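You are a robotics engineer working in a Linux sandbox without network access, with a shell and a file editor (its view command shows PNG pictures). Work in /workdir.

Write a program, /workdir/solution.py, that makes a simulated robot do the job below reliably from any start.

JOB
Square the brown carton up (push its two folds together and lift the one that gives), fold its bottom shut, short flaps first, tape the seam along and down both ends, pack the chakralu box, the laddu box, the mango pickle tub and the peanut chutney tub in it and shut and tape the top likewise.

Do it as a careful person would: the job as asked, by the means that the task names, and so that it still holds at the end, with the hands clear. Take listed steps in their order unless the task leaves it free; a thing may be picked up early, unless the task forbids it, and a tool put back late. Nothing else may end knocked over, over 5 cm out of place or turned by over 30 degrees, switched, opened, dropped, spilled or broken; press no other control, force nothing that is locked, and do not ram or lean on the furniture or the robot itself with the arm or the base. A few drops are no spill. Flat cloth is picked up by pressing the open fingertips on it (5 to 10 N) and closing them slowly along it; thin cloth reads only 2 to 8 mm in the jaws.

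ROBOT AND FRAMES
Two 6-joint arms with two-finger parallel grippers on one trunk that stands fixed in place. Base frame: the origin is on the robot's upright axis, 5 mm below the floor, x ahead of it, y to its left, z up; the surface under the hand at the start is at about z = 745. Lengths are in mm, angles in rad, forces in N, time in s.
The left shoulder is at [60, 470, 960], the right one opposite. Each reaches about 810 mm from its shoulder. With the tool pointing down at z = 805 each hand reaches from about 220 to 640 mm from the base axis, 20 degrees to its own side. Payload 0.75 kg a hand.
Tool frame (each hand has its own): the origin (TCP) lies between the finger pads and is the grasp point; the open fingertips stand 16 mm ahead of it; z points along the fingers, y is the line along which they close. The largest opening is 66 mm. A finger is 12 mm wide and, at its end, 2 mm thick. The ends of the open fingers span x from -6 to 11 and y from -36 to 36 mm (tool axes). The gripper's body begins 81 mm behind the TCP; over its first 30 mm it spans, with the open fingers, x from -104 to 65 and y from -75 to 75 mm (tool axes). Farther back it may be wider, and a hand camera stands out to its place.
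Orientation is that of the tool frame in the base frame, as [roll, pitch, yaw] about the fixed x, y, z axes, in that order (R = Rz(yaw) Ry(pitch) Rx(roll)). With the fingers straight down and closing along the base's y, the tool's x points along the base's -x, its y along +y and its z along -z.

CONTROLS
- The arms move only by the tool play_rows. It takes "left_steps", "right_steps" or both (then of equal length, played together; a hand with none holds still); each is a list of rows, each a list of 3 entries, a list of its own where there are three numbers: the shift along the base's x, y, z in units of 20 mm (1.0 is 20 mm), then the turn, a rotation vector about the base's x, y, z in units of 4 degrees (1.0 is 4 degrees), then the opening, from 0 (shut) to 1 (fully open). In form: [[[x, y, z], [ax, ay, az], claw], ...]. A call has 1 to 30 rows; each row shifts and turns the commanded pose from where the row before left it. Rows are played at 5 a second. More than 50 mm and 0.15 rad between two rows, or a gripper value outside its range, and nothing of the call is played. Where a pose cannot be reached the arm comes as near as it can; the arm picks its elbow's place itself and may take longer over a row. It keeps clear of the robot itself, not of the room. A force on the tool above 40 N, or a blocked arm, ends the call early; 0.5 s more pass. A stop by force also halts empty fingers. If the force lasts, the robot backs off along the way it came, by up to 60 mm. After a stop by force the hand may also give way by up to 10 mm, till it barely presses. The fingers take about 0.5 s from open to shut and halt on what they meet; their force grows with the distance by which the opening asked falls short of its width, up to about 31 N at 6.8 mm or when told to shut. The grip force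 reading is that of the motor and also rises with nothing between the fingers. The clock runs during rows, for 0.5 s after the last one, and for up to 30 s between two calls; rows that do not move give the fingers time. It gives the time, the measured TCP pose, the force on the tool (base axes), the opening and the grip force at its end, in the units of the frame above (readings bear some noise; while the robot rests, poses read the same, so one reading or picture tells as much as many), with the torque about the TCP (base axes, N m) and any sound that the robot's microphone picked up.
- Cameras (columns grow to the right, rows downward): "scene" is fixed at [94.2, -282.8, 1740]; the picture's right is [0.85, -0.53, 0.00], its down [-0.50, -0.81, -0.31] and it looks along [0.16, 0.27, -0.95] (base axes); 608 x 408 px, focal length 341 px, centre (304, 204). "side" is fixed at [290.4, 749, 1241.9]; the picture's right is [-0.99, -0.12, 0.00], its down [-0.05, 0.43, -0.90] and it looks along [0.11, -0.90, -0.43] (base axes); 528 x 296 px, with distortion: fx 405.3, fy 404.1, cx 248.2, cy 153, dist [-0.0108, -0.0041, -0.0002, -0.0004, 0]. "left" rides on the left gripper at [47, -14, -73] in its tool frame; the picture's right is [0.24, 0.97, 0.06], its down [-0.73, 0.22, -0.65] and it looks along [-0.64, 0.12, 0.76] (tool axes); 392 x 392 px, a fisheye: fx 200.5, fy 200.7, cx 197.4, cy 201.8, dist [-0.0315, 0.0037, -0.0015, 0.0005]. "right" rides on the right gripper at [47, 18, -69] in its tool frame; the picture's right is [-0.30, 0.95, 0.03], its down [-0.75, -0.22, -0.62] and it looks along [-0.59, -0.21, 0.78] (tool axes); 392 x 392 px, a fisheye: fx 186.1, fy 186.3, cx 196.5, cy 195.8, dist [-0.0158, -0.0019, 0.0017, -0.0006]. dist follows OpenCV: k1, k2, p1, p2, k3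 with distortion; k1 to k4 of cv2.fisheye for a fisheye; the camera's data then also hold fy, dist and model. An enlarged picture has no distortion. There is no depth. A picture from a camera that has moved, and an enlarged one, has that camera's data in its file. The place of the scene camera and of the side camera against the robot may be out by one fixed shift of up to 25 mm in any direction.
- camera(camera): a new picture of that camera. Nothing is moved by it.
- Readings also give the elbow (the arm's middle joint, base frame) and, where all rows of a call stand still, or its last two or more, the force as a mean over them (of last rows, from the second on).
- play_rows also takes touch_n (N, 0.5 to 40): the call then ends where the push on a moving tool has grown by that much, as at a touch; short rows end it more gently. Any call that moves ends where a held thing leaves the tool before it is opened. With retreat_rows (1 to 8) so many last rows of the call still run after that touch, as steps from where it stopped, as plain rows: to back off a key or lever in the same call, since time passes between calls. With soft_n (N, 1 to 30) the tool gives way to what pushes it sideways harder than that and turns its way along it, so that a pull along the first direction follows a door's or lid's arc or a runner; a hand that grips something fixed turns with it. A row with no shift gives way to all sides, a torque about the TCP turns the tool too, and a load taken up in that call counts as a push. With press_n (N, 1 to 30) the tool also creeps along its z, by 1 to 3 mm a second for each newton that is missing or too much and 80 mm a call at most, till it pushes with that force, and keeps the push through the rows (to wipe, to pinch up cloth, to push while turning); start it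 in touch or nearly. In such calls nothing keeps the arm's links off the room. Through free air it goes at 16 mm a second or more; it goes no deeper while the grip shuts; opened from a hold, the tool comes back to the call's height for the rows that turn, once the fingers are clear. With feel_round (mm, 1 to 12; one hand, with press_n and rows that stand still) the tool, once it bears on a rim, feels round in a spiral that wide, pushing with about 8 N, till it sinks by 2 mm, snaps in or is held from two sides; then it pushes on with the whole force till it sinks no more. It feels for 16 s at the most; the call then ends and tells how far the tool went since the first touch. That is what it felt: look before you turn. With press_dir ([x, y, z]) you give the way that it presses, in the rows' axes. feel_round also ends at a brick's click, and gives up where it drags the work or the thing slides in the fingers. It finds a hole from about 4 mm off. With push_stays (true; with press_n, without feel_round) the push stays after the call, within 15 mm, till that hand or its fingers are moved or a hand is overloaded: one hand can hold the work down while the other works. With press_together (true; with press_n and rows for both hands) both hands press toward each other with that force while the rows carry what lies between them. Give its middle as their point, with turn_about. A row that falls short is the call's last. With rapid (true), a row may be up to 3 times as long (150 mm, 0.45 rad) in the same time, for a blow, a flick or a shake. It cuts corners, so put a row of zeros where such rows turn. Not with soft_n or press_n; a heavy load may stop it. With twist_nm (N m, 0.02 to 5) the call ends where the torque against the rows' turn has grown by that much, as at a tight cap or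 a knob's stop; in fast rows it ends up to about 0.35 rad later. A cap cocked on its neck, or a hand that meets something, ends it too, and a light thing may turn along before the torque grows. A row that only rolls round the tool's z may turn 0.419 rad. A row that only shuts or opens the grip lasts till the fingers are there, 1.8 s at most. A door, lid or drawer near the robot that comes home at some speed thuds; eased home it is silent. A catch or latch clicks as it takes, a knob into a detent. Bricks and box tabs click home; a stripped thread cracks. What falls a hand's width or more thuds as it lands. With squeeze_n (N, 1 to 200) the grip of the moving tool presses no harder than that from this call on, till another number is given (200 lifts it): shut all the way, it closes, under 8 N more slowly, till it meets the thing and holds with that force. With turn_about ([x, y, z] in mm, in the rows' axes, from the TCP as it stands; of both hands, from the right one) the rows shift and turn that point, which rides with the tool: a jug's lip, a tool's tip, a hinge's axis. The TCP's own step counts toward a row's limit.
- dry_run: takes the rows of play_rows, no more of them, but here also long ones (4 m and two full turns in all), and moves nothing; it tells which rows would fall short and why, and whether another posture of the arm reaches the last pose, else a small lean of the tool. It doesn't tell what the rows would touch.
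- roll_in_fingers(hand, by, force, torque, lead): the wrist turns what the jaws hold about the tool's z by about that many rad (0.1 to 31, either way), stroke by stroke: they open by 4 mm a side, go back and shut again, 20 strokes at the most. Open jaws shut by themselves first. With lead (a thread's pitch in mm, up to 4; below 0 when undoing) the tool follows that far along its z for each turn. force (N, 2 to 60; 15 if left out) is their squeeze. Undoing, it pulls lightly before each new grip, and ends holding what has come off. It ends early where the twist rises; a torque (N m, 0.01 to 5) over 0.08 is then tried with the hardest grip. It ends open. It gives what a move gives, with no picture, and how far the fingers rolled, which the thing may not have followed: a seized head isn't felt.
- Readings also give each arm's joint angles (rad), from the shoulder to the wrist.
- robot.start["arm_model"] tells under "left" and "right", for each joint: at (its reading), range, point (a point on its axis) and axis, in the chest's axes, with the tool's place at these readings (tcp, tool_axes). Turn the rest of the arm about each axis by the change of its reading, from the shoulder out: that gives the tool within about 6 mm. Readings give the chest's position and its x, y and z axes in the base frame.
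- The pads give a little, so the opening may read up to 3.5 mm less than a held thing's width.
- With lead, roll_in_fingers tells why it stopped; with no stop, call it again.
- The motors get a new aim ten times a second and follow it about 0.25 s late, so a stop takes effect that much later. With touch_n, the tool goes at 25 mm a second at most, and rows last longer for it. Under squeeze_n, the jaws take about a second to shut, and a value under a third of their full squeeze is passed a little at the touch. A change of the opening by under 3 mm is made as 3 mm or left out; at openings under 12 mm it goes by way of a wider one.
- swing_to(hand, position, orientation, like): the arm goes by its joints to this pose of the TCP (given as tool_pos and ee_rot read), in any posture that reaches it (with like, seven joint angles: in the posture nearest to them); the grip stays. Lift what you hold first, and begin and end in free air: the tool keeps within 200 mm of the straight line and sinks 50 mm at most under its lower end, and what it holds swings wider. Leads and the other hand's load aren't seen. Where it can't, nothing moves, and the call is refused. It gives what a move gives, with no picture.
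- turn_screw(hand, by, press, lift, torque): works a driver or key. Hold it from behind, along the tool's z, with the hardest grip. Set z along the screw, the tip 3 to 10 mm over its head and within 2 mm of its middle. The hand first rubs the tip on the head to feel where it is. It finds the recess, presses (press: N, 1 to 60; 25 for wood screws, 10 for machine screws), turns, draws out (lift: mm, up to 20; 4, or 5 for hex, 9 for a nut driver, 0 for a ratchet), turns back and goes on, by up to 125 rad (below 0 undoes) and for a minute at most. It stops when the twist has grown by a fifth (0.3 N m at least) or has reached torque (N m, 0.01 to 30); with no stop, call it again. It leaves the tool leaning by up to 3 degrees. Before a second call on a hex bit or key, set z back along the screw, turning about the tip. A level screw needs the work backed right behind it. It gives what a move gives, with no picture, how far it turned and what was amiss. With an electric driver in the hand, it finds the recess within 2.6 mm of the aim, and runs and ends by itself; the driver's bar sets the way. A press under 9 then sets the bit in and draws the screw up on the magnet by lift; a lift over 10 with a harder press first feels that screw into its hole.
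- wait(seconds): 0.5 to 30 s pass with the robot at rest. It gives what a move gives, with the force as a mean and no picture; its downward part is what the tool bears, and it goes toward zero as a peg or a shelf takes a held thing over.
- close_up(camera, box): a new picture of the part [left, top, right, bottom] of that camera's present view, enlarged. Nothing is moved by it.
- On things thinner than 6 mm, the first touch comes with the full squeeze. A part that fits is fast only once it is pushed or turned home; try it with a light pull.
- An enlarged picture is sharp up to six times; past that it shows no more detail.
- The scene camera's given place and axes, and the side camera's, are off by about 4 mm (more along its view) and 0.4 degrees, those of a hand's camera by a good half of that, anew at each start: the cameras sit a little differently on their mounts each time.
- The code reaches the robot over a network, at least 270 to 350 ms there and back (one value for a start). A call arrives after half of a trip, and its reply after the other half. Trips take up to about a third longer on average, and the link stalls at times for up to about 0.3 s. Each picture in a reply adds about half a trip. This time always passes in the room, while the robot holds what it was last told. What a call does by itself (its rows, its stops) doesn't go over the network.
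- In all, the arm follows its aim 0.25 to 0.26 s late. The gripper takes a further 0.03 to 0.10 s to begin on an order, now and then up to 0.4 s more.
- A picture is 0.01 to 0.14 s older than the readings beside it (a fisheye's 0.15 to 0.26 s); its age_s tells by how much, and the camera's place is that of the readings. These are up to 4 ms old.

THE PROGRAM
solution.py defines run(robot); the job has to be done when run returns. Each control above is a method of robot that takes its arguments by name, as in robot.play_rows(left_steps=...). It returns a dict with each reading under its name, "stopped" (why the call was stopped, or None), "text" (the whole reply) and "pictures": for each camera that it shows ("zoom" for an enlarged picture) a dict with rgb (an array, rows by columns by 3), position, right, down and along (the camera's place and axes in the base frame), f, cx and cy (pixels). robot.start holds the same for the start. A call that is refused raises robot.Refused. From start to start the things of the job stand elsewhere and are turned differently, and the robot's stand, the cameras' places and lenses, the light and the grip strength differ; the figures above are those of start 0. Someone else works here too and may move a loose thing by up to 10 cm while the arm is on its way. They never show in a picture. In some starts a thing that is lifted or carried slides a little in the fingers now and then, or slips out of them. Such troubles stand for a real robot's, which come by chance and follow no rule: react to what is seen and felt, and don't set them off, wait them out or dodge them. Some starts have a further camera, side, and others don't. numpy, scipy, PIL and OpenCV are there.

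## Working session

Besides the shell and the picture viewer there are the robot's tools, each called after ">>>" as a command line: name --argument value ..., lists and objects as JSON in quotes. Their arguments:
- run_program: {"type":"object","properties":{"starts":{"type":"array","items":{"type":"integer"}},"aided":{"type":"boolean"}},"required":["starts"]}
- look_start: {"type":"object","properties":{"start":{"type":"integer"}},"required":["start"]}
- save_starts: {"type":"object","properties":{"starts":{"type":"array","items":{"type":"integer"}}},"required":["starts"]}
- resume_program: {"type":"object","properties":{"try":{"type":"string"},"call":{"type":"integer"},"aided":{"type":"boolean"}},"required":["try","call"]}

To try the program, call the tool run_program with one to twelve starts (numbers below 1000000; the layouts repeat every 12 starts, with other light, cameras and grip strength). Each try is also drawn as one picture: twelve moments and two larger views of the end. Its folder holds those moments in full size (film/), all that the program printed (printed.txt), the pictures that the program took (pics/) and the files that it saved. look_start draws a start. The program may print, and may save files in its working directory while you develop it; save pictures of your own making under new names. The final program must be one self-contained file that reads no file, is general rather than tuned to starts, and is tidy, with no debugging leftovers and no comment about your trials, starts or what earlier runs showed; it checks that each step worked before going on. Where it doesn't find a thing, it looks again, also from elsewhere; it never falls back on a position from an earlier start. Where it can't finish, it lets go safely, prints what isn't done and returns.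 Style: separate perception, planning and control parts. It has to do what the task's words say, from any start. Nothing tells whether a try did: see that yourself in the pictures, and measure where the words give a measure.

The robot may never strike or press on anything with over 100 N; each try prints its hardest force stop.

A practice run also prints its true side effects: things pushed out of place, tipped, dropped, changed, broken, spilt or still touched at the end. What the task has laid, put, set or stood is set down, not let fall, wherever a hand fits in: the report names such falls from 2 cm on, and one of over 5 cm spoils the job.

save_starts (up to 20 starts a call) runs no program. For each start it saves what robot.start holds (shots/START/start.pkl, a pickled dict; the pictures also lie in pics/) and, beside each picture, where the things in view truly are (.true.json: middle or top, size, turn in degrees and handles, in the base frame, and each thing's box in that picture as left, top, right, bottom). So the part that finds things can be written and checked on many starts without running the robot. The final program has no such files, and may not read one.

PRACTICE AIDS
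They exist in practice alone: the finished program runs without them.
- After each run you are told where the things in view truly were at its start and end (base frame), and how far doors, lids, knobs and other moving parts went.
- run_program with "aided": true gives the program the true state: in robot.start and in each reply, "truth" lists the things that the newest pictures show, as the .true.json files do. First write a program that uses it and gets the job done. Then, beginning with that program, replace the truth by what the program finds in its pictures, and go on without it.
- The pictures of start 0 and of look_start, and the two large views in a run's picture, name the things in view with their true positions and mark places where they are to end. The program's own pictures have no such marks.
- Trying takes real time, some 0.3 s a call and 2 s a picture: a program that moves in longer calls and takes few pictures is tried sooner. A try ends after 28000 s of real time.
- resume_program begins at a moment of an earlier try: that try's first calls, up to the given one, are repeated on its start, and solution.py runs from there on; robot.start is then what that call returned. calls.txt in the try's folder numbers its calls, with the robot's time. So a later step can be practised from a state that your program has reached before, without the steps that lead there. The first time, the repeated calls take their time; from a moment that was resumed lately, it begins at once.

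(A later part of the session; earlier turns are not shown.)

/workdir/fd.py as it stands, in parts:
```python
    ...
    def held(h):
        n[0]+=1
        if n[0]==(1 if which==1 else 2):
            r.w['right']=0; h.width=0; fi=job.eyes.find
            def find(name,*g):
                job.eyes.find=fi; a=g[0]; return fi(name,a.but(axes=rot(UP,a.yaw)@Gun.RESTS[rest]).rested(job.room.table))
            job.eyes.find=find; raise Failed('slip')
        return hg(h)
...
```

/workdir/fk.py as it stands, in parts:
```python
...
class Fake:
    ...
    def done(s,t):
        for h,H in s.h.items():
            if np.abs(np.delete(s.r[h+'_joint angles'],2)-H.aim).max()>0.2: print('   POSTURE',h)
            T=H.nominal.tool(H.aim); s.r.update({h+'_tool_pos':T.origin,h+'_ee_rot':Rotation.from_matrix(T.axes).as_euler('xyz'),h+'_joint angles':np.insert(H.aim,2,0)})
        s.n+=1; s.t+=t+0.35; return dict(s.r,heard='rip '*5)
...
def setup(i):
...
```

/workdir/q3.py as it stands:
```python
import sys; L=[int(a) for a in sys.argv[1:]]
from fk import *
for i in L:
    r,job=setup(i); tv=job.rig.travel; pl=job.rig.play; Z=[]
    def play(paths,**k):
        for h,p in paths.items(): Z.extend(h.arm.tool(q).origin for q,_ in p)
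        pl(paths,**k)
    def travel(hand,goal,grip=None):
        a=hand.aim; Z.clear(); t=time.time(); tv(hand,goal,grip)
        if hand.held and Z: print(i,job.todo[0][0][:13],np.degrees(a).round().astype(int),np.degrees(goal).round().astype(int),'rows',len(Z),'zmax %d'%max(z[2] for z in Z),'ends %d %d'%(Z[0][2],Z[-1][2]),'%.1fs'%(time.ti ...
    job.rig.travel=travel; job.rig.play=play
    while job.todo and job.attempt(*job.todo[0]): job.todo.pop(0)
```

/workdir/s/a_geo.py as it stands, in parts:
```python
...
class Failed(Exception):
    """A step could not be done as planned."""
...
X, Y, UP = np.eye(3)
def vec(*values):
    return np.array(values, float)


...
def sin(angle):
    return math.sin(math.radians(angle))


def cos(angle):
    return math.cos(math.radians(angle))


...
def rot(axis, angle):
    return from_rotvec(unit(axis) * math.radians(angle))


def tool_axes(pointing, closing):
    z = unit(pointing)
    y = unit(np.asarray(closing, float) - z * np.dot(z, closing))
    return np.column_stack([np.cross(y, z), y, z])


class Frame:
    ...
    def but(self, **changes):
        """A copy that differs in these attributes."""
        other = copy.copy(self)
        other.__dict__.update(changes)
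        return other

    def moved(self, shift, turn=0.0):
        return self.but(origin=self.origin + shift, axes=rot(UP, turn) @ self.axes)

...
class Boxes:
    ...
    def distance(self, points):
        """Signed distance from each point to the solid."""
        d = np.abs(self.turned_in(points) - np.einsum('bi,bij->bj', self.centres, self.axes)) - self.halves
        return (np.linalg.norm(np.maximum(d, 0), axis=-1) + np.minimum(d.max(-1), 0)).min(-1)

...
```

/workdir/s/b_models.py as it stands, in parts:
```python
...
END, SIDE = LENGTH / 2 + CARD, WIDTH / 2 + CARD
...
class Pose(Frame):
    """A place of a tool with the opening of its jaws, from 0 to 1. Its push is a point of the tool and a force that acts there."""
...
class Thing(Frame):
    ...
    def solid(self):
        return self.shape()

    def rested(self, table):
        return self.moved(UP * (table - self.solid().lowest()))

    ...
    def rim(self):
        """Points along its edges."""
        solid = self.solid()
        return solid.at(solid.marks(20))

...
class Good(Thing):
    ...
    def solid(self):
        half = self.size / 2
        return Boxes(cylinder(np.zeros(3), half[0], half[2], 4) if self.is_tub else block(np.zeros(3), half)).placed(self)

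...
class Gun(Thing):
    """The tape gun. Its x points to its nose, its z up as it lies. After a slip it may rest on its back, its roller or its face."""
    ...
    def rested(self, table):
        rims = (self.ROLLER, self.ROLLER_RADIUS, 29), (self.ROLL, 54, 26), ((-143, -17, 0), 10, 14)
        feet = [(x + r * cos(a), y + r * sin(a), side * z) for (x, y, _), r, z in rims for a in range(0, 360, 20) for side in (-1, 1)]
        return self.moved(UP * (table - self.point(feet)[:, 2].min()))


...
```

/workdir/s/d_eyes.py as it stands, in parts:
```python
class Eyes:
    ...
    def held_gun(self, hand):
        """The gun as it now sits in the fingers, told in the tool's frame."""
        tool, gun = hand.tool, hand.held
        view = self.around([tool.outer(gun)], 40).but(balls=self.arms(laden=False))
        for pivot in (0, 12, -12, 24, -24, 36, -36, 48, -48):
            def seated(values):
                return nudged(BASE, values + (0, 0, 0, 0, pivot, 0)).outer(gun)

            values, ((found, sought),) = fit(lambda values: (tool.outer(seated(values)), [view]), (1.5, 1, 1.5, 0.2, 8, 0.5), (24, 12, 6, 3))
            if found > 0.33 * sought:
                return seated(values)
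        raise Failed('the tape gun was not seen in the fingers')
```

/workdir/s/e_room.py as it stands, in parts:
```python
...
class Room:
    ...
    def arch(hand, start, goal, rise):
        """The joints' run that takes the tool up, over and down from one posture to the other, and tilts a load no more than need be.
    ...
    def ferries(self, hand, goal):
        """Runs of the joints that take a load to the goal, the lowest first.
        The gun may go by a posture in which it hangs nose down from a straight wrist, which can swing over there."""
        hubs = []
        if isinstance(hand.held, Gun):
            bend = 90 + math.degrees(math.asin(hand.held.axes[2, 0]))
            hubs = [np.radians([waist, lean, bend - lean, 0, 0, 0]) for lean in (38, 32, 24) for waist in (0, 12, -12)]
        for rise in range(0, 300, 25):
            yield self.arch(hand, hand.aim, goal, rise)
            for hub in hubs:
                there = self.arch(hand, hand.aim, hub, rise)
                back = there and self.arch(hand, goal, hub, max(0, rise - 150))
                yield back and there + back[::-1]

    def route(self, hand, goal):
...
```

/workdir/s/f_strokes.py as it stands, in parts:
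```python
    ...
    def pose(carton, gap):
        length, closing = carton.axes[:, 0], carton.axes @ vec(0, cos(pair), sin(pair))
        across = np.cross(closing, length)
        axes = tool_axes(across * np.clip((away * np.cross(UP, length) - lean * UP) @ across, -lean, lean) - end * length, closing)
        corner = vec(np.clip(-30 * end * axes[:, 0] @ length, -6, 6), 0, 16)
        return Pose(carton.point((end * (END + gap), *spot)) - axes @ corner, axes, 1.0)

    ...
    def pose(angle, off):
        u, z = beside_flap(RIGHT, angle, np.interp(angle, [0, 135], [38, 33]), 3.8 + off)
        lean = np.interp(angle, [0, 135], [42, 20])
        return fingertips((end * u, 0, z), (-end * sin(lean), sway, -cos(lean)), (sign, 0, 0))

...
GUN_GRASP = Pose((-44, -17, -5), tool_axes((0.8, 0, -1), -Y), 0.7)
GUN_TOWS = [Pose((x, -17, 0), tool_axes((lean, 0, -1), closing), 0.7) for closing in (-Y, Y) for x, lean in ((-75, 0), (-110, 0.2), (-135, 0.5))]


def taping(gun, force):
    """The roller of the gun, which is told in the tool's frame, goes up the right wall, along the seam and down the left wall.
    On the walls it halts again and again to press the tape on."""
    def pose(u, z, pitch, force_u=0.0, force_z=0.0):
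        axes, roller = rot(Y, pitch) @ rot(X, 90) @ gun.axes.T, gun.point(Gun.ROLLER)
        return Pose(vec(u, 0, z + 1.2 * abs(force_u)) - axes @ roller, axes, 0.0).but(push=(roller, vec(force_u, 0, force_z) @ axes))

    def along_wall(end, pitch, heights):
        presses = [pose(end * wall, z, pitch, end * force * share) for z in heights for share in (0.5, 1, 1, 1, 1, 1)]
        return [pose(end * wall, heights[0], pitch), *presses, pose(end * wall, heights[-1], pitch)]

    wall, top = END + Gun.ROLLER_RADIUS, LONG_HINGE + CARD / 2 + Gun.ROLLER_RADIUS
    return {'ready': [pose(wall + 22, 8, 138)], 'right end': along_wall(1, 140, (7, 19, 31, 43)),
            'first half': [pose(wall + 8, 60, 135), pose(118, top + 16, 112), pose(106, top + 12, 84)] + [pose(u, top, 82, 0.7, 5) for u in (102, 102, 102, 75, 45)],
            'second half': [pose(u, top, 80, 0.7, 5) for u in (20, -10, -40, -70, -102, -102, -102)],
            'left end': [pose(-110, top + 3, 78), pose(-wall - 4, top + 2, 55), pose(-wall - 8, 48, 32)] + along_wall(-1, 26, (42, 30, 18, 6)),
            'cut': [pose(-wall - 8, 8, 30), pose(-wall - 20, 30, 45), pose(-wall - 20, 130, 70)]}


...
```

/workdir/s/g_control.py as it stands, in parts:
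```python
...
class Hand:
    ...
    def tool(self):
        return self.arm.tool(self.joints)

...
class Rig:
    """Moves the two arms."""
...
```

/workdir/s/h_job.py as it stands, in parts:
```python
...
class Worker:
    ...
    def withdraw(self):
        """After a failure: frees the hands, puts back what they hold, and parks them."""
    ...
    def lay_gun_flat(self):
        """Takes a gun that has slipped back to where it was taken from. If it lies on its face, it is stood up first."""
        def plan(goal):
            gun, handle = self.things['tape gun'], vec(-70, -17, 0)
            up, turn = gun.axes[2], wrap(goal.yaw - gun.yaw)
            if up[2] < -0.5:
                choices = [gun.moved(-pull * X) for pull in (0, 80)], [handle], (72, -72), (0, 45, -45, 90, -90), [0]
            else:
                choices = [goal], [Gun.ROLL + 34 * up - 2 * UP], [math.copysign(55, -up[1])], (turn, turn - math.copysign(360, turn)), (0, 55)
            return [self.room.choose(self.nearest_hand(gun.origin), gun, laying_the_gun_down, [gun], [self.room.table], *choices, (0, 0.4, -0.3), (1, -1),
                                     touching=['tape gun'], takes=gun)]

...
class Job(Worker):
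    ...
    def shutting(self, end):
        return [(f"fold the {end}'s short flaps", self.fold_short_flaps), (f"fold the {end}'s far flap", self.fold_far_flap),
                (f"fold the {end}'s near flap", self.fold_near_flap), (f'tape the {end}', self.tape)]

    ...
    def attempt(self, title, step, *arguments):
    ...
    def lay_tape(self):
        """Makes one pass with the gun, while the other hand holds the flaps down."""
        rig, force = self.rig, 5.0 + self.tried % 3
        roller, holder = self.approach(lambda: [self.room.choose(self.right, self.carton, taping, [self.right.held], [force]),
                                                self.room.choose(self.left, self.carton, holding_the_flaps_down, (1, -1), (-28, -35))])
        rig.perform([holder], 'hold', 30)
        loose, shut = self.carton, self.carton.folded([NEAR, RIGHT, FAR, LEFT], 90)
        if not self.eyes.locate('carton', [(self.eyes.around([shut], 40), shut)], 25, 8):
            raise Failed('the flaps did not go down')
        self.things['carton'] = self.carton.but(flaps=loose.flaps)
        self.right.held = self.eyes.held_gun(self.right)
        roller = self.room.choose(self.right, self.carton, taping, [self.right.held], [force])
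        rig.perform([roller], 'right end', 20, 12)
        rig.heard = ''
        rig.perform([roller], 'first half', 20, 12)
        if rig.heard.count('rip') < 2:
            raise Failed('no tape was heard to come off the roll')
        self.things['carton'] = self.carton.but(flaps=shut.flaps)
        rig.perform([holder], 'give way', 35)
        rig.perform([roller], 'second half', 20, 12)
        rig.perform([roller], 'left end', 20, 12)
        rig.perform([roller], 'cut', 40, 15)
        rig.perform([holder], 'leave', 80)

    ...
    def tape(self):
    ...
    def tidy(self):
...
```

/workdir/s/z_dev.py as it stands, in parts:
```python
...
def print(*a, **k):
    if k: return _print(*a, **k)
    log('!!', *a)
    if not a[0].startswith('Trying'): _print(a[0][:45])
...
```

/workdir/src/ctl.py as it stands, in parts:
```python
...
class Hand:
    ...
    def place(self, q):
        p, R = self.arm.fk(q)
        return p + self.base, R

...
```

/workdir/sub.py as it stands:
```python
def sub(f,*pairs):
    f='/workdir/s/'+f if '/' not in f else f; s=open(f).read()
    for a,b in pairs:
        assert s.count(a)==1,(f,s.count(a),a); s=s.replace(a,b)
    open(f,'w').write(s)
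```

```bash
cd /workdir && cat > q2.py <<'E'
from sub import sub
sub('e_room.py',
("""        The gun may go by a posture in which it hangs nose down from a straight wrist, which can swing over there.\"\"\"
""","""        The gun may go by a posture that has its axle level and the wrist straight, which can swing over there.\"\"\"
"""),
("""            bend = 90 + math.degrees(math.asin(hand.held.axes[2, 0]))
            hubs = [np.radians([waist, lean, bend - lean, 0, 0, 0]) for lean in (38, 32, 24) for waist in (0, 12, -12)]
""","""            x, _, z = hand.held.axes[:, 2]
            hubs = [np.r_[np.radians([waist, lean, 90 + slope - lean, 0, 0]), sign * math.acos(min(1.0, abs(z * sin(slope) / (x * cos(slope)))))]
                    for slope, lean in ((30, 18), (25, 22), (23, 12)) for waist in (0, 14, -14) for sign in (1, -1)]
"""))
E
python3 q2.py; python3 q3.py 0 1 2 3 4 5 6 7 8 9 10 11 2>&1 | grep -v pack | tail -50 | sed 's/  */ /g; s/tape the //' | cut -c1-170
```

```text
0 bott [ 31 18 138 98 -80 50] [-13 34 78 69 74 -53] rows 56 zmax 978 ends 912 978 0.1s
0 bott [ 76 6 74 -44 67 33] [ 31 18 138 98 -80 50] rows 136 zmax 1186 ends 1186 910 0.4s
0 top [ 31 18 138 98 -80 50] [-13 41 81 72 71 -63] rows 58 zmax 975 ends 912 904 0.1s
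0 top [ 76 5 89 -49 58 44] [ 31 18 138 98 -80 50] rows 72 zmax 1112 ends 1112 910 0.1s
1 bott [ -14 46 81 -100 -83 -21] [-13 35 79 70 74 -54] rows 72 zmax 985 ends 903 969 0.1s
1 bott [ 76 6 76 -45 66 34] [ -14 46 81 -100 -83 -21] rows 64 zmax 1177 ends 1177 902 0.3s
1 top [ -14 46 81 -100 -83 -21] [-13 42 81 73 71 -64] rows 130 zmax 1050 ends 903 895 0.3s
1 top [ 76 5 91 -50 56 46] [ -14 46 81 -100 -83 -21] rows 63 zmax 1103 ends 1103 902 0.1s
2 bott [-28 13 152 127 68 -93] [-13 34 78 69 74 -53] rows 53 zmax 976 ends 907 974 0.1s
2 bott [ 76 6 75 -44 67 33] [-28 13 152 127 68 -93] rows 83 zmax 1183 ends 1183 906 0.5s
2 top [-28 13 152 127 68 -93] [-13 41 81 72 71 -63] rows 50 zmax 974 ends 907 900 0.1s
2 top [ 76 5 90 -50 57 45] [-28 13 152 127 68 -93] rows 99 zmax 1108 ends 1108 906 0.2s
3 bott [ -27 36 101 -102 -84 -31] [-13 35 79 70 74 -54] rows 70 zmax 985 ends 904 970 0.1s
3 bott [ 76 6 76 -45 66 34] [ -27 36 101 -102 -84 -31] rows 62 zmax 1177 ends 1177 903 0.3s
3 top [ -27 36 101 -102 -84 -31] [-13 42 81 73 71 -64] rows 131 zmax 1050 ends 904 895 0.3s
3 top [ 76 5 91 -50 56 46] [ -27 36 101 -102 -84 -31] rows 64 zmax 1103 ends 1103 903 0.1s
4 bott [ 20 15 147 48 -65 61] [-13 35 78 69 74 -53] rows 60 zmax 976 ends 905 972 0.1s
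4 bott [ 76 6 76 -44 66 34] [ 20 15 147 48 -65 61] rows 64 zmax 1180 ends 1180 904 0.4s
4 top [ 20 15 147 48 -65 61] [-13 42 81 72 71 -63] rows 62 zmax 974 ends 905 898 0.1s
4 top [ 76 5 90 -50 57 46] [ 20 15 147 48 -65 61] rows 65 zmax 1105 ends 1105 904 0.1s
5 bott [ -2 45 83 -95 -76 -20] [-13 35 78 69 74 -54] rows 69 zmax 984 ends 905 971 0.1s
5 bott [ 76 6 76 -44 66 34] [ -2 45 83 -95 -76 -20] rows 62 zmax 1179 ends 1179 904 0.2s
5 top [ -2 45 83 -95 -76 -20] [-13 42 81 72 71 -63] rows 70 zmax 1050 ends 906 897 0.2s
5 top [ 76 5 90 -50 57 46] [ -2 45 83 -95 -76 -20] rows 62 zmax 1105 ends 1105 904 0.1s
6 bott [ -9 38 95 -93 -75 -26] [-13 34 78 69 74 -53] rows 68 zmax 984 ends 912 978 0.1s
6 bott [ 76 6 74 -44 67 33] [ -9 38 95 -93 -75 -26] rows 60 zmax 1185 ends 1185 911 0.2s
6 top [ -9 38 95 -93 -75 -26] [-13 41 81 72 71 -63] rows 68 zmax 1050 ends 913 903 0.2s
6 top [ 76 5 89 -50 57 45] [ -9 38 95 -93 -75 -26] rows 62 zmax 1111 ends 1111 911 0.1s
7 bott [-34 13 154 131 69 -96] [-13 35 78 69 74 -53] rows 56 zmax 976 ends 905 972 0.1s
7 bott [ 76 6 76 -44 66 34] [-34 13 154 131 69 -96] rows 86 zmax 1179 ends 1179 904 0.2s
7 top [-34 13 154 131 69 -96] [-13 42 81 72 71 -63] rows 53 zmax 974 ends 905 898 0.1s
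7 top [ 76 5 90 -50 57 46] [-34 13 154 131 69 -96] rows 92 zmax 1105 ends 1105 904 0.1s
8 bott [ 15 44 87 77 -56 25] [-13 35 79 70 74 -55] rows 50 zmax 975 ends 898 964 0.1s
8 bott [ 76 5 77 -45 65 35] [ 15 44 87 77 -56 25] rows 68 zmax 1172 ends 1172 897 0.2s
8 top [ 20 37 101 76 -61 32] [-13 42 81 73 71 -64] rows 53 zmax 973 ends 898 890 0.1s
8 top [ 76 5 91 -51 56 47] [ 20 37 101 76 -61 32] rows 142 zmax 1098 ends 1098 897 0.1s
9 bott [ 20 26 123 -128 56 81] [-13 35 79 70 74 -54] rows 82 zmax 976 ends 903 968 0.1s
9 bott [ 76 6 76 -45 66 34] [ 20 26 123 -128 56 81] rows 73 zmax 1176 ends 1176 901 0.3s
9 top [ 20 26 123 -128 56 81] [-13 42 81 73 71 -64] rows 81 zmax 1039 ends 903 894 0.2s
9 top [ 76 5 91 -50 56 46] [ 20 26 123 -128 56 81] rows 64 zmax 1101 ends 1101 901 0.1s
10 bott [-22 37 100 121 49 -69] [-13 35 78 69 74 -54] rows 18 zmax 971 ends 904 971 0.0s
10 bott [ 76 6 76 -44 66 34] [-22 37 100 121 49 -69] rows 81 zmax 1178 ends 1178 903 0.3s
10 top [-22 37 100 121 49 -69] [-13 42 81 72 71 -63] rows 17 zmax 903 ends 903 897 0.0s
10 top [ 76 5 90 -50 57 46] [-22 37 100 121 49 -69] rows 86 zmax 1104 ends 1104 903 0.1s
11 bott [ 36 19 136 83 -73 49] [-13 34 78 69 74 -53] rows 57 zmax 976 ends 909 975 0.1s
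11 bott [ 76 6 75 -44 67 33] [ 36 19 136 83 -73 49] rows 71 zmax 1184 ends 1184 908 0.5s
11 top [ 27 28 118 103 -84 40] [-13 41 81 72 71 -63] rows 56 zmax 974 ends 909 901 0.1s
11 top [ 76 5 90 -50 57 45] [ 27 28 118 103 -84 40] rows 74 zmax 1109 ends 1109 908 0.1s
```

```bash
cd /workdir && cat > q2.py <<'E'
from sub import sub
sub('e_room.py',
("""            for hub in hubs:
                there = self.arch(hand, hand.aim, hub, rise)
                back = there and self.arch(hand, goal, hub, max(0, rise - 150))
                yield back and there + back[::-1]
""","""            halves = [(self.arch(hand, hand.aim, hub, rise), self.arch(hand, goal, hub, rise % 75)) for hub in hubs]
            yield from sorted((there + back[::-1] for there, back in halves if there and back), key=len)
"""))
sub('f_strokes.py',
("def taping(gun, force):","def taping(gun, force, rise):"),
("""        presses = [pose(end * wall, z, pitch, end * force * share) for z in heights for share in (0.5, 1, 1, 1, 1, 1)]
""","""        presses = [pose(end * wall, z + rise, pitch, (end * force - 0.6) * share) for z in heights for share in (0.5, 1, 1, 1, 1, 1)]
"""),
("along_wall(1, 140, (7, 19, 31, 43))","along_wall(1, 140, (2, 16, 30, 43))"),
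("pose(wall + 22, 8, 138)","pose(wall + 22, 5, 138)"),
("pose(-wall - 4, top + 2, 55), pose(-wall - 8, 48, 32)] + along_wall(-1, 26, (42, 30, 18, 6))","pose(-wall - 8, top + 3, 55), pose(-wall - 16, 48, 32)] + along_wall(-1, 26, (42, 30, 18, 7))"))
sub('h_job.py',
("rig, force = self.rig, 5.0 + self.tried % 3","rig, force, rise = self.rig, (5.9, 6.9, 5.2)[self.tried % 3], (0, 0, -3, 3)[self.tried % 4]"),
("[self.right.held], [force]),","[self.right.held], [force], [rise]),"),
("[self.right.held], [force])\n","[self.right.held], [force], [rise])\n"),
("shut)], 25, 8):","shut)], 25, 8, sure=0.42):"))
sub('d_eyes.py',("found > 0.33 * sought","found > 0.28 * sought"))
E
python3 q2.py; cat fd.py fd.sh; grep -h "held gun" runs/091*/log.txt | sed 's/  */ /g' | cut -c1-150 | head -50
```

```text
# fd.py REST WHICH LAYOUT..: kinematic stand-in with the gun slipping at the start of pass WHICH (1 bottom, 3 top) and resting in attitude REST
from fk import *
rest,which=int(sys.argv[1]),int(sys.argv[2])
for i in map(int,sys.argv[3:]):
    r,job=setup(i); job.TRIES=2; t0=time.time(); print('== layout',i); n=[0]; hg=job.eyes.held_gun; mv=job.move
    def held(h):
        n[0]+=1
        if n[0]==(1 if which==1 else 2):
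            r.w['right']=0; h.width=0; fi=job.eyes.find
            def find(name,*g):
                job.eyes.find=fi; a=g[0]; return fi(name,a.but(axes=rot(UP,a.yaw)@Gun.RESTS[rest]).rested(job.room.table))
            job.eyes.find=find; raise Failed('slip')
        return hg(h)
    job.eyes.held_gun=held
    def move(n,p):
        a=job.things[n]; t=time.time(); mv(n,p); b=job.things[n]
        if job.tried or 'gun' in job.todo[0][0]: print('   moved',n,a.origin[:2].round(),round(a.yaw),a.axes[2],'->',b.origin[:2].round(),round(b.yaw),'%.0fs'%(time.time()-t))
    job.move=move
    while job.todo and job.attempt(*job.todo[0]):
        if job.todo.pop(0)[0]=='tape the bottom' and which==1: job.todo=[]
    print('FAILED' if job.todo else '','   cpu %.0f'%(time.time()-t0))
#!/bin/bash
(python3 fd.py $1 $2 0 1 2 3 4 5 > /tmp/a.txt 2>&1 & python3 fd.py $1 $2 6 7 8 9 10 11 > /tmp/b.txt 2>&1; wait); cat /tmp/a.txt /tmp/b.txt | grep -v "slip\.$" | cut -c1-170 | sed 's/  */ /g; s/moved //; s/tape gun/gun/; s/\. / /g; s/\.\]/]/g' | tr '\n' ';' | sed 's/== layout/\n/g' | head -30; echo
#387 held gun [-0.3 0.2 -1.6 -0.3 3.5 -1.1] [[105, 158]]
#397 held gun [ 5.8 0.5 3.9 -0.2 1.7 -0.8] [[111, 159]]
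#504 held gun [-0.1 0.3 4.1 -0.1 -0. -0.9] [[109, 160]]
#349 held gun [ 2.2 0.4 -0.4 -0.5 -1.8 -0.8] [[105, 162]]
#706 held gun [ 1.8 0.5 1.5 -0.4 -1.5 -0.9] [[95, 158]]
#779 held gun [ 0.9 0.1 -0.4 -0.4 -1. -1.1] [[101, 155]]
#346 held gun [ 0.9 -0.7 -1.9 -0. -0.8 -0.8] [[60, 87]]
#691 held gun [0. 0. 0. 0. 0. 0.] [[34, 108], [5, 101], [16, 122], [5, 103], [17, 123], [5, 102], [0, 168], [0, 98], [0, 104]]
#757 held gun [ 2.9 -0.3 -2.5 -0.2 -7.8 -1.2] [[67, 138]]
#462 held gun [-0. -0.2 4. 0.1 -1.7 -0.9] [[108, 157]]
#550 held gun [-3.2 -0.4 -1.2 -0.1 0.6 -0.7] [[107, 157]]
#637 held gun [ 0.6 -0.6 1.6 0.1 -0.2 -1.1] [[105, 156]]
#726 held gun [-1.4 -0.5 2.3 0.1 -0.5 -1. ] [[110, 157]]
#812 held gun [-5.8 -0.7 -0.8 0.4 2.8 -0.9] [[100, 148]]
#898 held gun [ 2.4 -0.3 3.1 -0. -1.3 -1. ] [[106, 155]]
#325 held gun [ 3.8 -0.1 2.6 -0.4 -2.9 -1.7] [[124, 195]]
#403 held gun [ 3.9 -0.3 2.7 -0.3 -4.4 -1.5] [[150, 216]]
#822 held gun [-3.3 -0. 1.4 -0.2 3.1 -0.7] [[117, 183]]
#377 held gun [ 5.4 -1.7 -3.7 -0.2 1.9 -0.8] [[153, 207]]
#466 held gun [ 5.7 -1.4 -2.9 0.1 0.1 0.5] [[219, 269]]
#558 held gun [ 2.1 -2. -3.8 0.1 4.2 -0.3] [[488, 593]]
#649 held gun [ 2.6 -1.5 0.4 -0.1 -1.3 -0.5] [[239, 299]]
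#739 held gun [ 6.5 -1.9 -0.3 0.1 -3.5 1.2] [[171, 204]]
#1097 held gun [10.4 -1.6 -0.1 0.1 -3.4 1. ] [[504, 638]]
#336 held gun [ 3.3 -1.1 0.4 0. -0.6 -0.4] [[139, 197]]
#415 held gun [ 4.3 -0.8 -1.8 -0. 0.1 -0.3] [[138, 193]]
#493 held gun [ 5.7 -0.8 -2.9 -0.1 0.7 -0.6] [[158, 200]]
#588 held gun [ 4.6 -0.9 -2.2 -0.1 0.6 -0.8] [[139, 196]]
#913 held gun [ 4.2 -0.6 -1.3 -0.1 -0.7 -0.2] [[150, 202]]
#319 held gun [ 1.7 0.7 2.1 -0.3 -4.8 -0.9] [[111, 158]]
#648 held gun [ 1.9 0.3 0.9 -0.3 -3.9 -1. ] [[102, 157]]
#730 held gun [ 1.3 0.4 1.6 -0.4 -3.3 -1. ] [[99, 158]]
```

```bash
cd /workdir && cat > q2.py <<'E'
from sub import sub
sub('d_eyes.py',
("""        for pivot in (0, 12, -12, 24, -24, 36, -36, 48, -48):
""","""        best, surest = None, 0.25
        for pivot in (0, 8, -8, 16, -16, 26, -26, 38, -38):
"""),
("""            if found > 0.28 * sought:
                return seated(values)
        raise Failed('the tape gun was not seen in the fingers')
""","""            if found / (sought + 1) > surest:
                best, surest = seated(values), found / (sought + 1)
            if surest > 0.5:
                break
        if best is None:
            raise Failed('the tape gun was not seen in the fingers')
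        return best
"""))
E
python3 q2.py; cat > fd2.py <<'E'
# fd2.py END SEED COUNT LAYOUT..: stand-in; the gun slips and lands at random; does the job recover?
from fk import *
end,seed,count=sys.argv[1],int(sys.argv[2]),int(sys.argv[3])
for i in [int(a) for a in sys.argv[4:] if a.isdigit()]:
    r,job=setup(i); rng=np.random.default_rng(seed*100+i)
    while job.todo[0][0]!='tape the '+end: assert job.attempt(*job.todo[0]); job.todo.pop(0)
    lt=job.lay_tape
    def slip(): r.w['right']=0; job.right.width=0; raise Failed('slip')
    job.lay_tape=slip
    try: job.tape()
    except Failed: job.withdraw()
    job.lay_tape=lt; S=dict(job.things); place=job.gun_place; mv=job.move; M=[]
    def move(n,p):
        mv(n,p); b=job.things[n]; M.append('%s(%d %d %d)'%(n[:4],*b.origin[:2],b.yaw))
    job.move=move
    for k in range(count):
        while True:
            rest=rng.choice([1,1,1,1,2,3,0]); g=place.but(origin=vec(rng.uniform(430,700),rng.uniform(-620,-280),0),axes=rot(UP,rng.uniform(-180,180))@Gun.RESTS[rest]).rested(job.room.table)
            if min(t.solid().distance(g.rim()).min() for n,t in S.items() if n!='tape gun')>3: break
        job.things.clear(); job.things.update(S); job.things['tape gun']=g; job.gun_place=place; M.clear(); t0=time.time(); err=''; job.load=job.right.held=None; job.outcomes=[]
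        for h in job.rig.hands: h.aim=h.joints=Rig.PARKED; h.told=r.told[h.name]=h.nominal.tool(h.aim); r.done(0)
        try:
            st='flat'; job.lay_gun_flat(); st='tape'; job.tape()
            if end=='top': st='tidy'; job.tidy()
        except Failed as e: err=st+' '+str(e).replace('the right hand has no room or reach for','NR')
        if err or V: print(i,'rest',rest,g.origin[:2].round().astype(int),round(g.yaw),*M,'%.0fs'%(time.time()-t0),err[:100],flush=True)
E
cat > fd2.sh <<'E'
#!/bin/bash
(timeout 560 python3 fd2.py $@ 0 1 2 3 4 5 > /tmp/a.txt 2>&1 & timeout 560 python3 fd2.py $@ 6 7 8 9 10 11 > /tmp/b.txt 2>&1; wait); cat /tmp/a.txt /tmp/b.txt | cut -c1-200 | sed 's/np.float64//g' | head -50
E
chmod +x fd2.sh; time ./fd2.sh bottom 1 3 -v
```

```text
0 rest 3 [ 591 -522] -165 tape(603 -479 150) tape(401 -565 -33) 10s tape there is no free way for the right arm
   POSTURE right
0 rest 3 [ 693 -417] 104 11s flat NR laying the gun down[]
0 rest 0 [ 616 -555] 173 51s tape NR shifting[]
1 rest 1 [ 693 -544] 110 4s flat NR laying the gun down[]
1 rest 1 [ 614 -460] -169 5s flat NR laying the gun down[]
1 rest 3 [ 585 -487] -52 tape(590 -474 -52) tape(666 -474 -54) 5s 
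2 rest 1 [ 615 -462] 141 tape(449 -424 -3) tape(449 -424 -18) pean(283 -478 -111) 19s 
2 rest 3 [ 698 -538] -141 11s flat NR laying the gun down[]
2 rest 1 [ 523 -355] 14 tape(411 -441 56) 2s 
3 rest 1 [ 491 -558] 130 tape(571 -432 -3) tape(571 -432 11) 5s 
3 rest 1 [ 662 -585] -76 3s flat NR laying the gun down[]
3 rest 2 [ 619 -471] -7 tape(534 -531 49) 3s 
4 rest 2 [ 617 -547] -135 tape(496 -490 5) 5s 
4 rest 3 [ 531 -364] 85 36s flat NR laying the gun down[({'carton': -13}, 0.35)]
4 rest 1 [ 604 -340] -156 tape(583 -410 -47) tape(583 -410 -17) 13s 
5 rest 1 [ 698 -587] 2 3s flat NR laying the gun down[]
5 rest 2 [ 537 -550] 138 tape(563 -522 31) 5s 
5 rest 1 [ 595 -523] 20 tape(572 -516 -21) 5s 
6 rest 1 [ 441 -578] -13 tape(604 -431 -29) 11s 
6 rest 0 [ 690 -573] -63 tape(690 -572 -47) 6s 
6 rest 1 [ 517 -601] 49 mang(395 -453 -78) tape(664 -327 -29) tape(664 -327 0) 23s 
7 rest 1 [ 559 -449] 85 tape(405 -467 17) 15s 
7 rest 2 [ 563 -594] -30 ladd(308 -556 166) tape(406 -506 -19) ladd(308 -616 166) 10s tape there is no free way for the right arm
   POSTURE right
7 rest 0 [ 490 -606] -141 1s 
8 rest 1 [ 601 -580] -54 tape(675 -416 -65) tape(675 -416 -50) 11s 
8 rest 3 [ 495 -594] -8 tape(490 -581 -8) pean(387 -377 -66) tape(675 -416 -65) tape(675 -416 -50) 12s 
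8 rest 1 [ 549 -410] 12 pean(372 -507 -67) tape(675 -416 -65) tape(675 -416 -50) 15s 
9 rest 1 [ 657 -365] -61 5s flat NR laying the gun down[]
9 rest 1 [ 592 -554] -125 tape(617 -441 -62) 2s 
9 rest 1 [ 571 -394] -105 tape(617 -441 -62) 2s 
10 rest 1 [ 456 -468] 9 tape(630 -468 -35) 9s tape NR lifting the gun[({'peanut': -3}, (-1.09))]
10 rest 2 [ 501 -598] 49 tape(670 -443 47) 3s 
10 rest 1 [ 603 -471] 77 tape(630 -468 -35) 10s tape NR lifting the gun[({'peanut': -3}, (-1.09))]
11 rest 1 [ 476 -448] 57 tape(491 -424 -35) tape(491 -424 -5) 8s 
11 rest 1 [ 637 -583] 107 tape(491 -424 -35) tape(491 -424 -20) 7s 
11 rest 1 [ 497 -553] -58 tape(491 -424 -35) tape(491 -424 -20) 7s 
real	4m50.084s
user	9m30.213s
sys	0m0.274s
```

```bash
cd /workdir && cat > q2.py <<'E'
from sub import sub
sub('e_room.py',("((30, 18), (25, 22), (23, 12))","((33, 3), (30, 8), (24, 8))"))
sub('f_strokes.py',
("""GUN_TOWS = [Pose((x, -17, 0), tool_axes((lean, 0, -1), closing), 0.7) for closing in (-Y, Y) for x, lean in ((-75, 0), (-110, 0.2), (-135, 0.5))]
""","""GUN_TOWS = [Pose((x, -17, 0), tool_axes((*lean, -1), closing), 0.7) for x, *lean in
            ((-75, 0, 0), (-110, 0.2, 0), (-135, 0.5, 0), (-80, -0.5, 0), (-90, 0, 0.3), (-90, 0, -0.3)) for closing in (-Y, Y)]
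"""))
sub('h_job.py',
("""                choices = [gun.moved(-pull * X) for pull in (0, 80)], [handle], (72, -72), (0, 45, -45, 90, -90), [0]
""","""                choices = [goal], [handle], (72, -72), (turn, 0), [0]
"""),
("(0, 0.4, -0.3), (1, -1),","(0, 0.4, -0.4), (1, -1),"))
E
python3 q2.py; sed -i 's/rng.uniform(430,700)/rng.uniform(430,640)/' fd2.py; python3 q3.py 0 1 2 3 4 5 6 7 8 9 10 11 2>&1 | grep -v pack | tail -50 | sed 's/  */ /g; s/tape the //; s/\[.*\]//; s/ends.*//' | cut -c1-170 | tr '\n' ';';  time ./fd2.sh bottom 1 4
```

```text
0 bott  rows 55 zmax 1041 ;0 bott  rows 136 zmax 1186 ;0 top  rows 58 zmax 1039 ;0 top  rows 73 zmax 1112 ;1 bott  rows 71 zmax 1052 ;1 bott  rows 65 zmax 1177 ;1 top  rows 73 zmax 1048 ;1 top  rows 56 zmax 1103 ;2 bott  rows 51 zmax 983 ;2 bott  rows 90 zmax 1182 ;2 top  rows 48 zmax 981 ;2 top  rows 94 zmax 1108 ;3 bott  rows 70 zmax 1052 ;3 bott  rows 63 zmax 1177 ;3 top  rows 72 zmax 1048 ;3 top  rows 55 zmax 1103 ;4 bott  rows 60 zmax 983 ;4 bott  rows 65 zmax 1180 ;4 top  rows 63 zmax 979 ;4 top  rows 64 zmax 1105 ;5 bott  rows 75 zmax 990 ;5 bott  rows 63 zmax 1179 ;5 top  rows 72 zmax 1049 ;5 top  rows 61 zmax 1105 ;6 bott  rows 67 zmax 1052 ;6 bott  rows 62 zmax 1185 ;6 top  rows 69 zmax 1049 ;6 top  rows 53 zmax 1111 ;7 bott  rows 52 zmax 983 ;7 bott  rows 86 zmax 1179 ;7 top  rows 50 zmax 981 ;7 top  rows 97 zmax 1105 ;8 bott  rows 56 zmax 982 ;8 bott  rows 71 zmax 1173 ;8 top  rows 58 zmax 980 ;8 top  rows 73 zmax 1098 ;9 bott  rows 82 zmax 996 ;9 bott  rows 74 zmax 1176 ;9 top  rows 84 zmax 992 ;9 top  rows 67 zmax 1102 ;10 bott  rows 18 zmax 968 ;10 bott  rows 81 zmax 1178 ;10 top  rows 17 zmax 903 ;10 top  rows 86 zmax 1105 ;11 bott  rows 57 zmax 983 ;11 bott  rows 70 zmax 1184 ;11 top  rows 59 zmax 982 ;11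 top  rows 79 zmax 1109 ;1 rest 1 [ 634 -544] 110 5s flat NR laying the gun down[]
1 rest 1 [ 442 -535] 123 9s flat NR laying the gun down[]
2 rest 3 [ 639 -538] -141 3s flat NR laying the gun down[]
6 rest 1 [ 539 -385] -164 4s flat NR laying the gun down[]
8 rest 1 [ 523 -410] 12 8s flat NR laying the gun down[({'peanut': 0}, (0.07))]
10 rest 1 [ 451 -468] 9 tape(630 -468 -35) 10s tape NR lifting the gun[({'peanut': -3}, (-1.09))]
10 rest 1 [ 577 -489] 120 tape(630 -468 -35) 10s tape NR lifting the gun[({'peanut': -3}, (-1.09))]
real	4m20.325s
user	8m12.496s
sys	0m0.138s
```

```bash
cd /workdir && ls && wc -l s/*.py && cat b.sh
```

```text
__pycache__
b.sh
c1.py
cal.pkl
cal073.pkl
cal1.py
cal2.py
extra.json
fake.py
fd.py
fd.sh
fd2.py
fd2.sh
fk.py
fl.sh
fr.py
fr2.py
go.sh
last.sh
lg.sh
mk.sh
mont.py
nl.py
ol.py
old
p2.py
pics
pv.py
q1.py
q2.py
q3.py
q4.py
runs
s
shots
solution.py
src
st.py
start0
sub.py
t1.py
t10.py
t11.py
t12.py
t13.py
t14.py
t15.py
t16.py
t17.py
t18.py
t19.py
t2.py
t20.py
t3.py
t4.py
t5.py
t6.py
t7.py
t8.py
t9.py
tc.py
tg.py
tg2.py
tips.py
tl.py
tp.sh
tq.py
tr.py
tt.py
tw.py
v
x
   175 s/a_geo.py
   272 s/b_models.py
   195 s/c_vision.py
   116 s/d_eyes.py
   222 s/e_room.py
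   211 s/f_strokes.py
   196 s/g_control.py
   553 s/h_job.py
   141 s/z_dev.py
  2081 total
#!/bin/bash
# b.sh final | b.sh [STOP [RUN CALL]] : builds solution.py (dev build: logs, stop before the step named STOP or at the first 'fail', resume state)
cd /workdir; python3 - "$@" <<'P'
import sys,glob,base64
a=sys.argv[1:]; s='\n\n'.join(open(f).read() for f in sorted(glob.glob('s/[a-h]_*.py')))
if a[:1]!=['final']:
    s+='\n\n'+open('s/z_dev.py').read()
    if a and a[0]: s+='STOP = %r\n'%a[0]
    if len(a)>1: s+='STATE = %r\n'%base64.b64encode(open(glob.glob(f'runs/{a[1]}*/state_{a[2]}.pkl')[0],'rb').read()).decode()
compile(s,'solution.py','exec'); open('solution.py','w').write(s); print(len(s.split('\n')),'lines')
P
```

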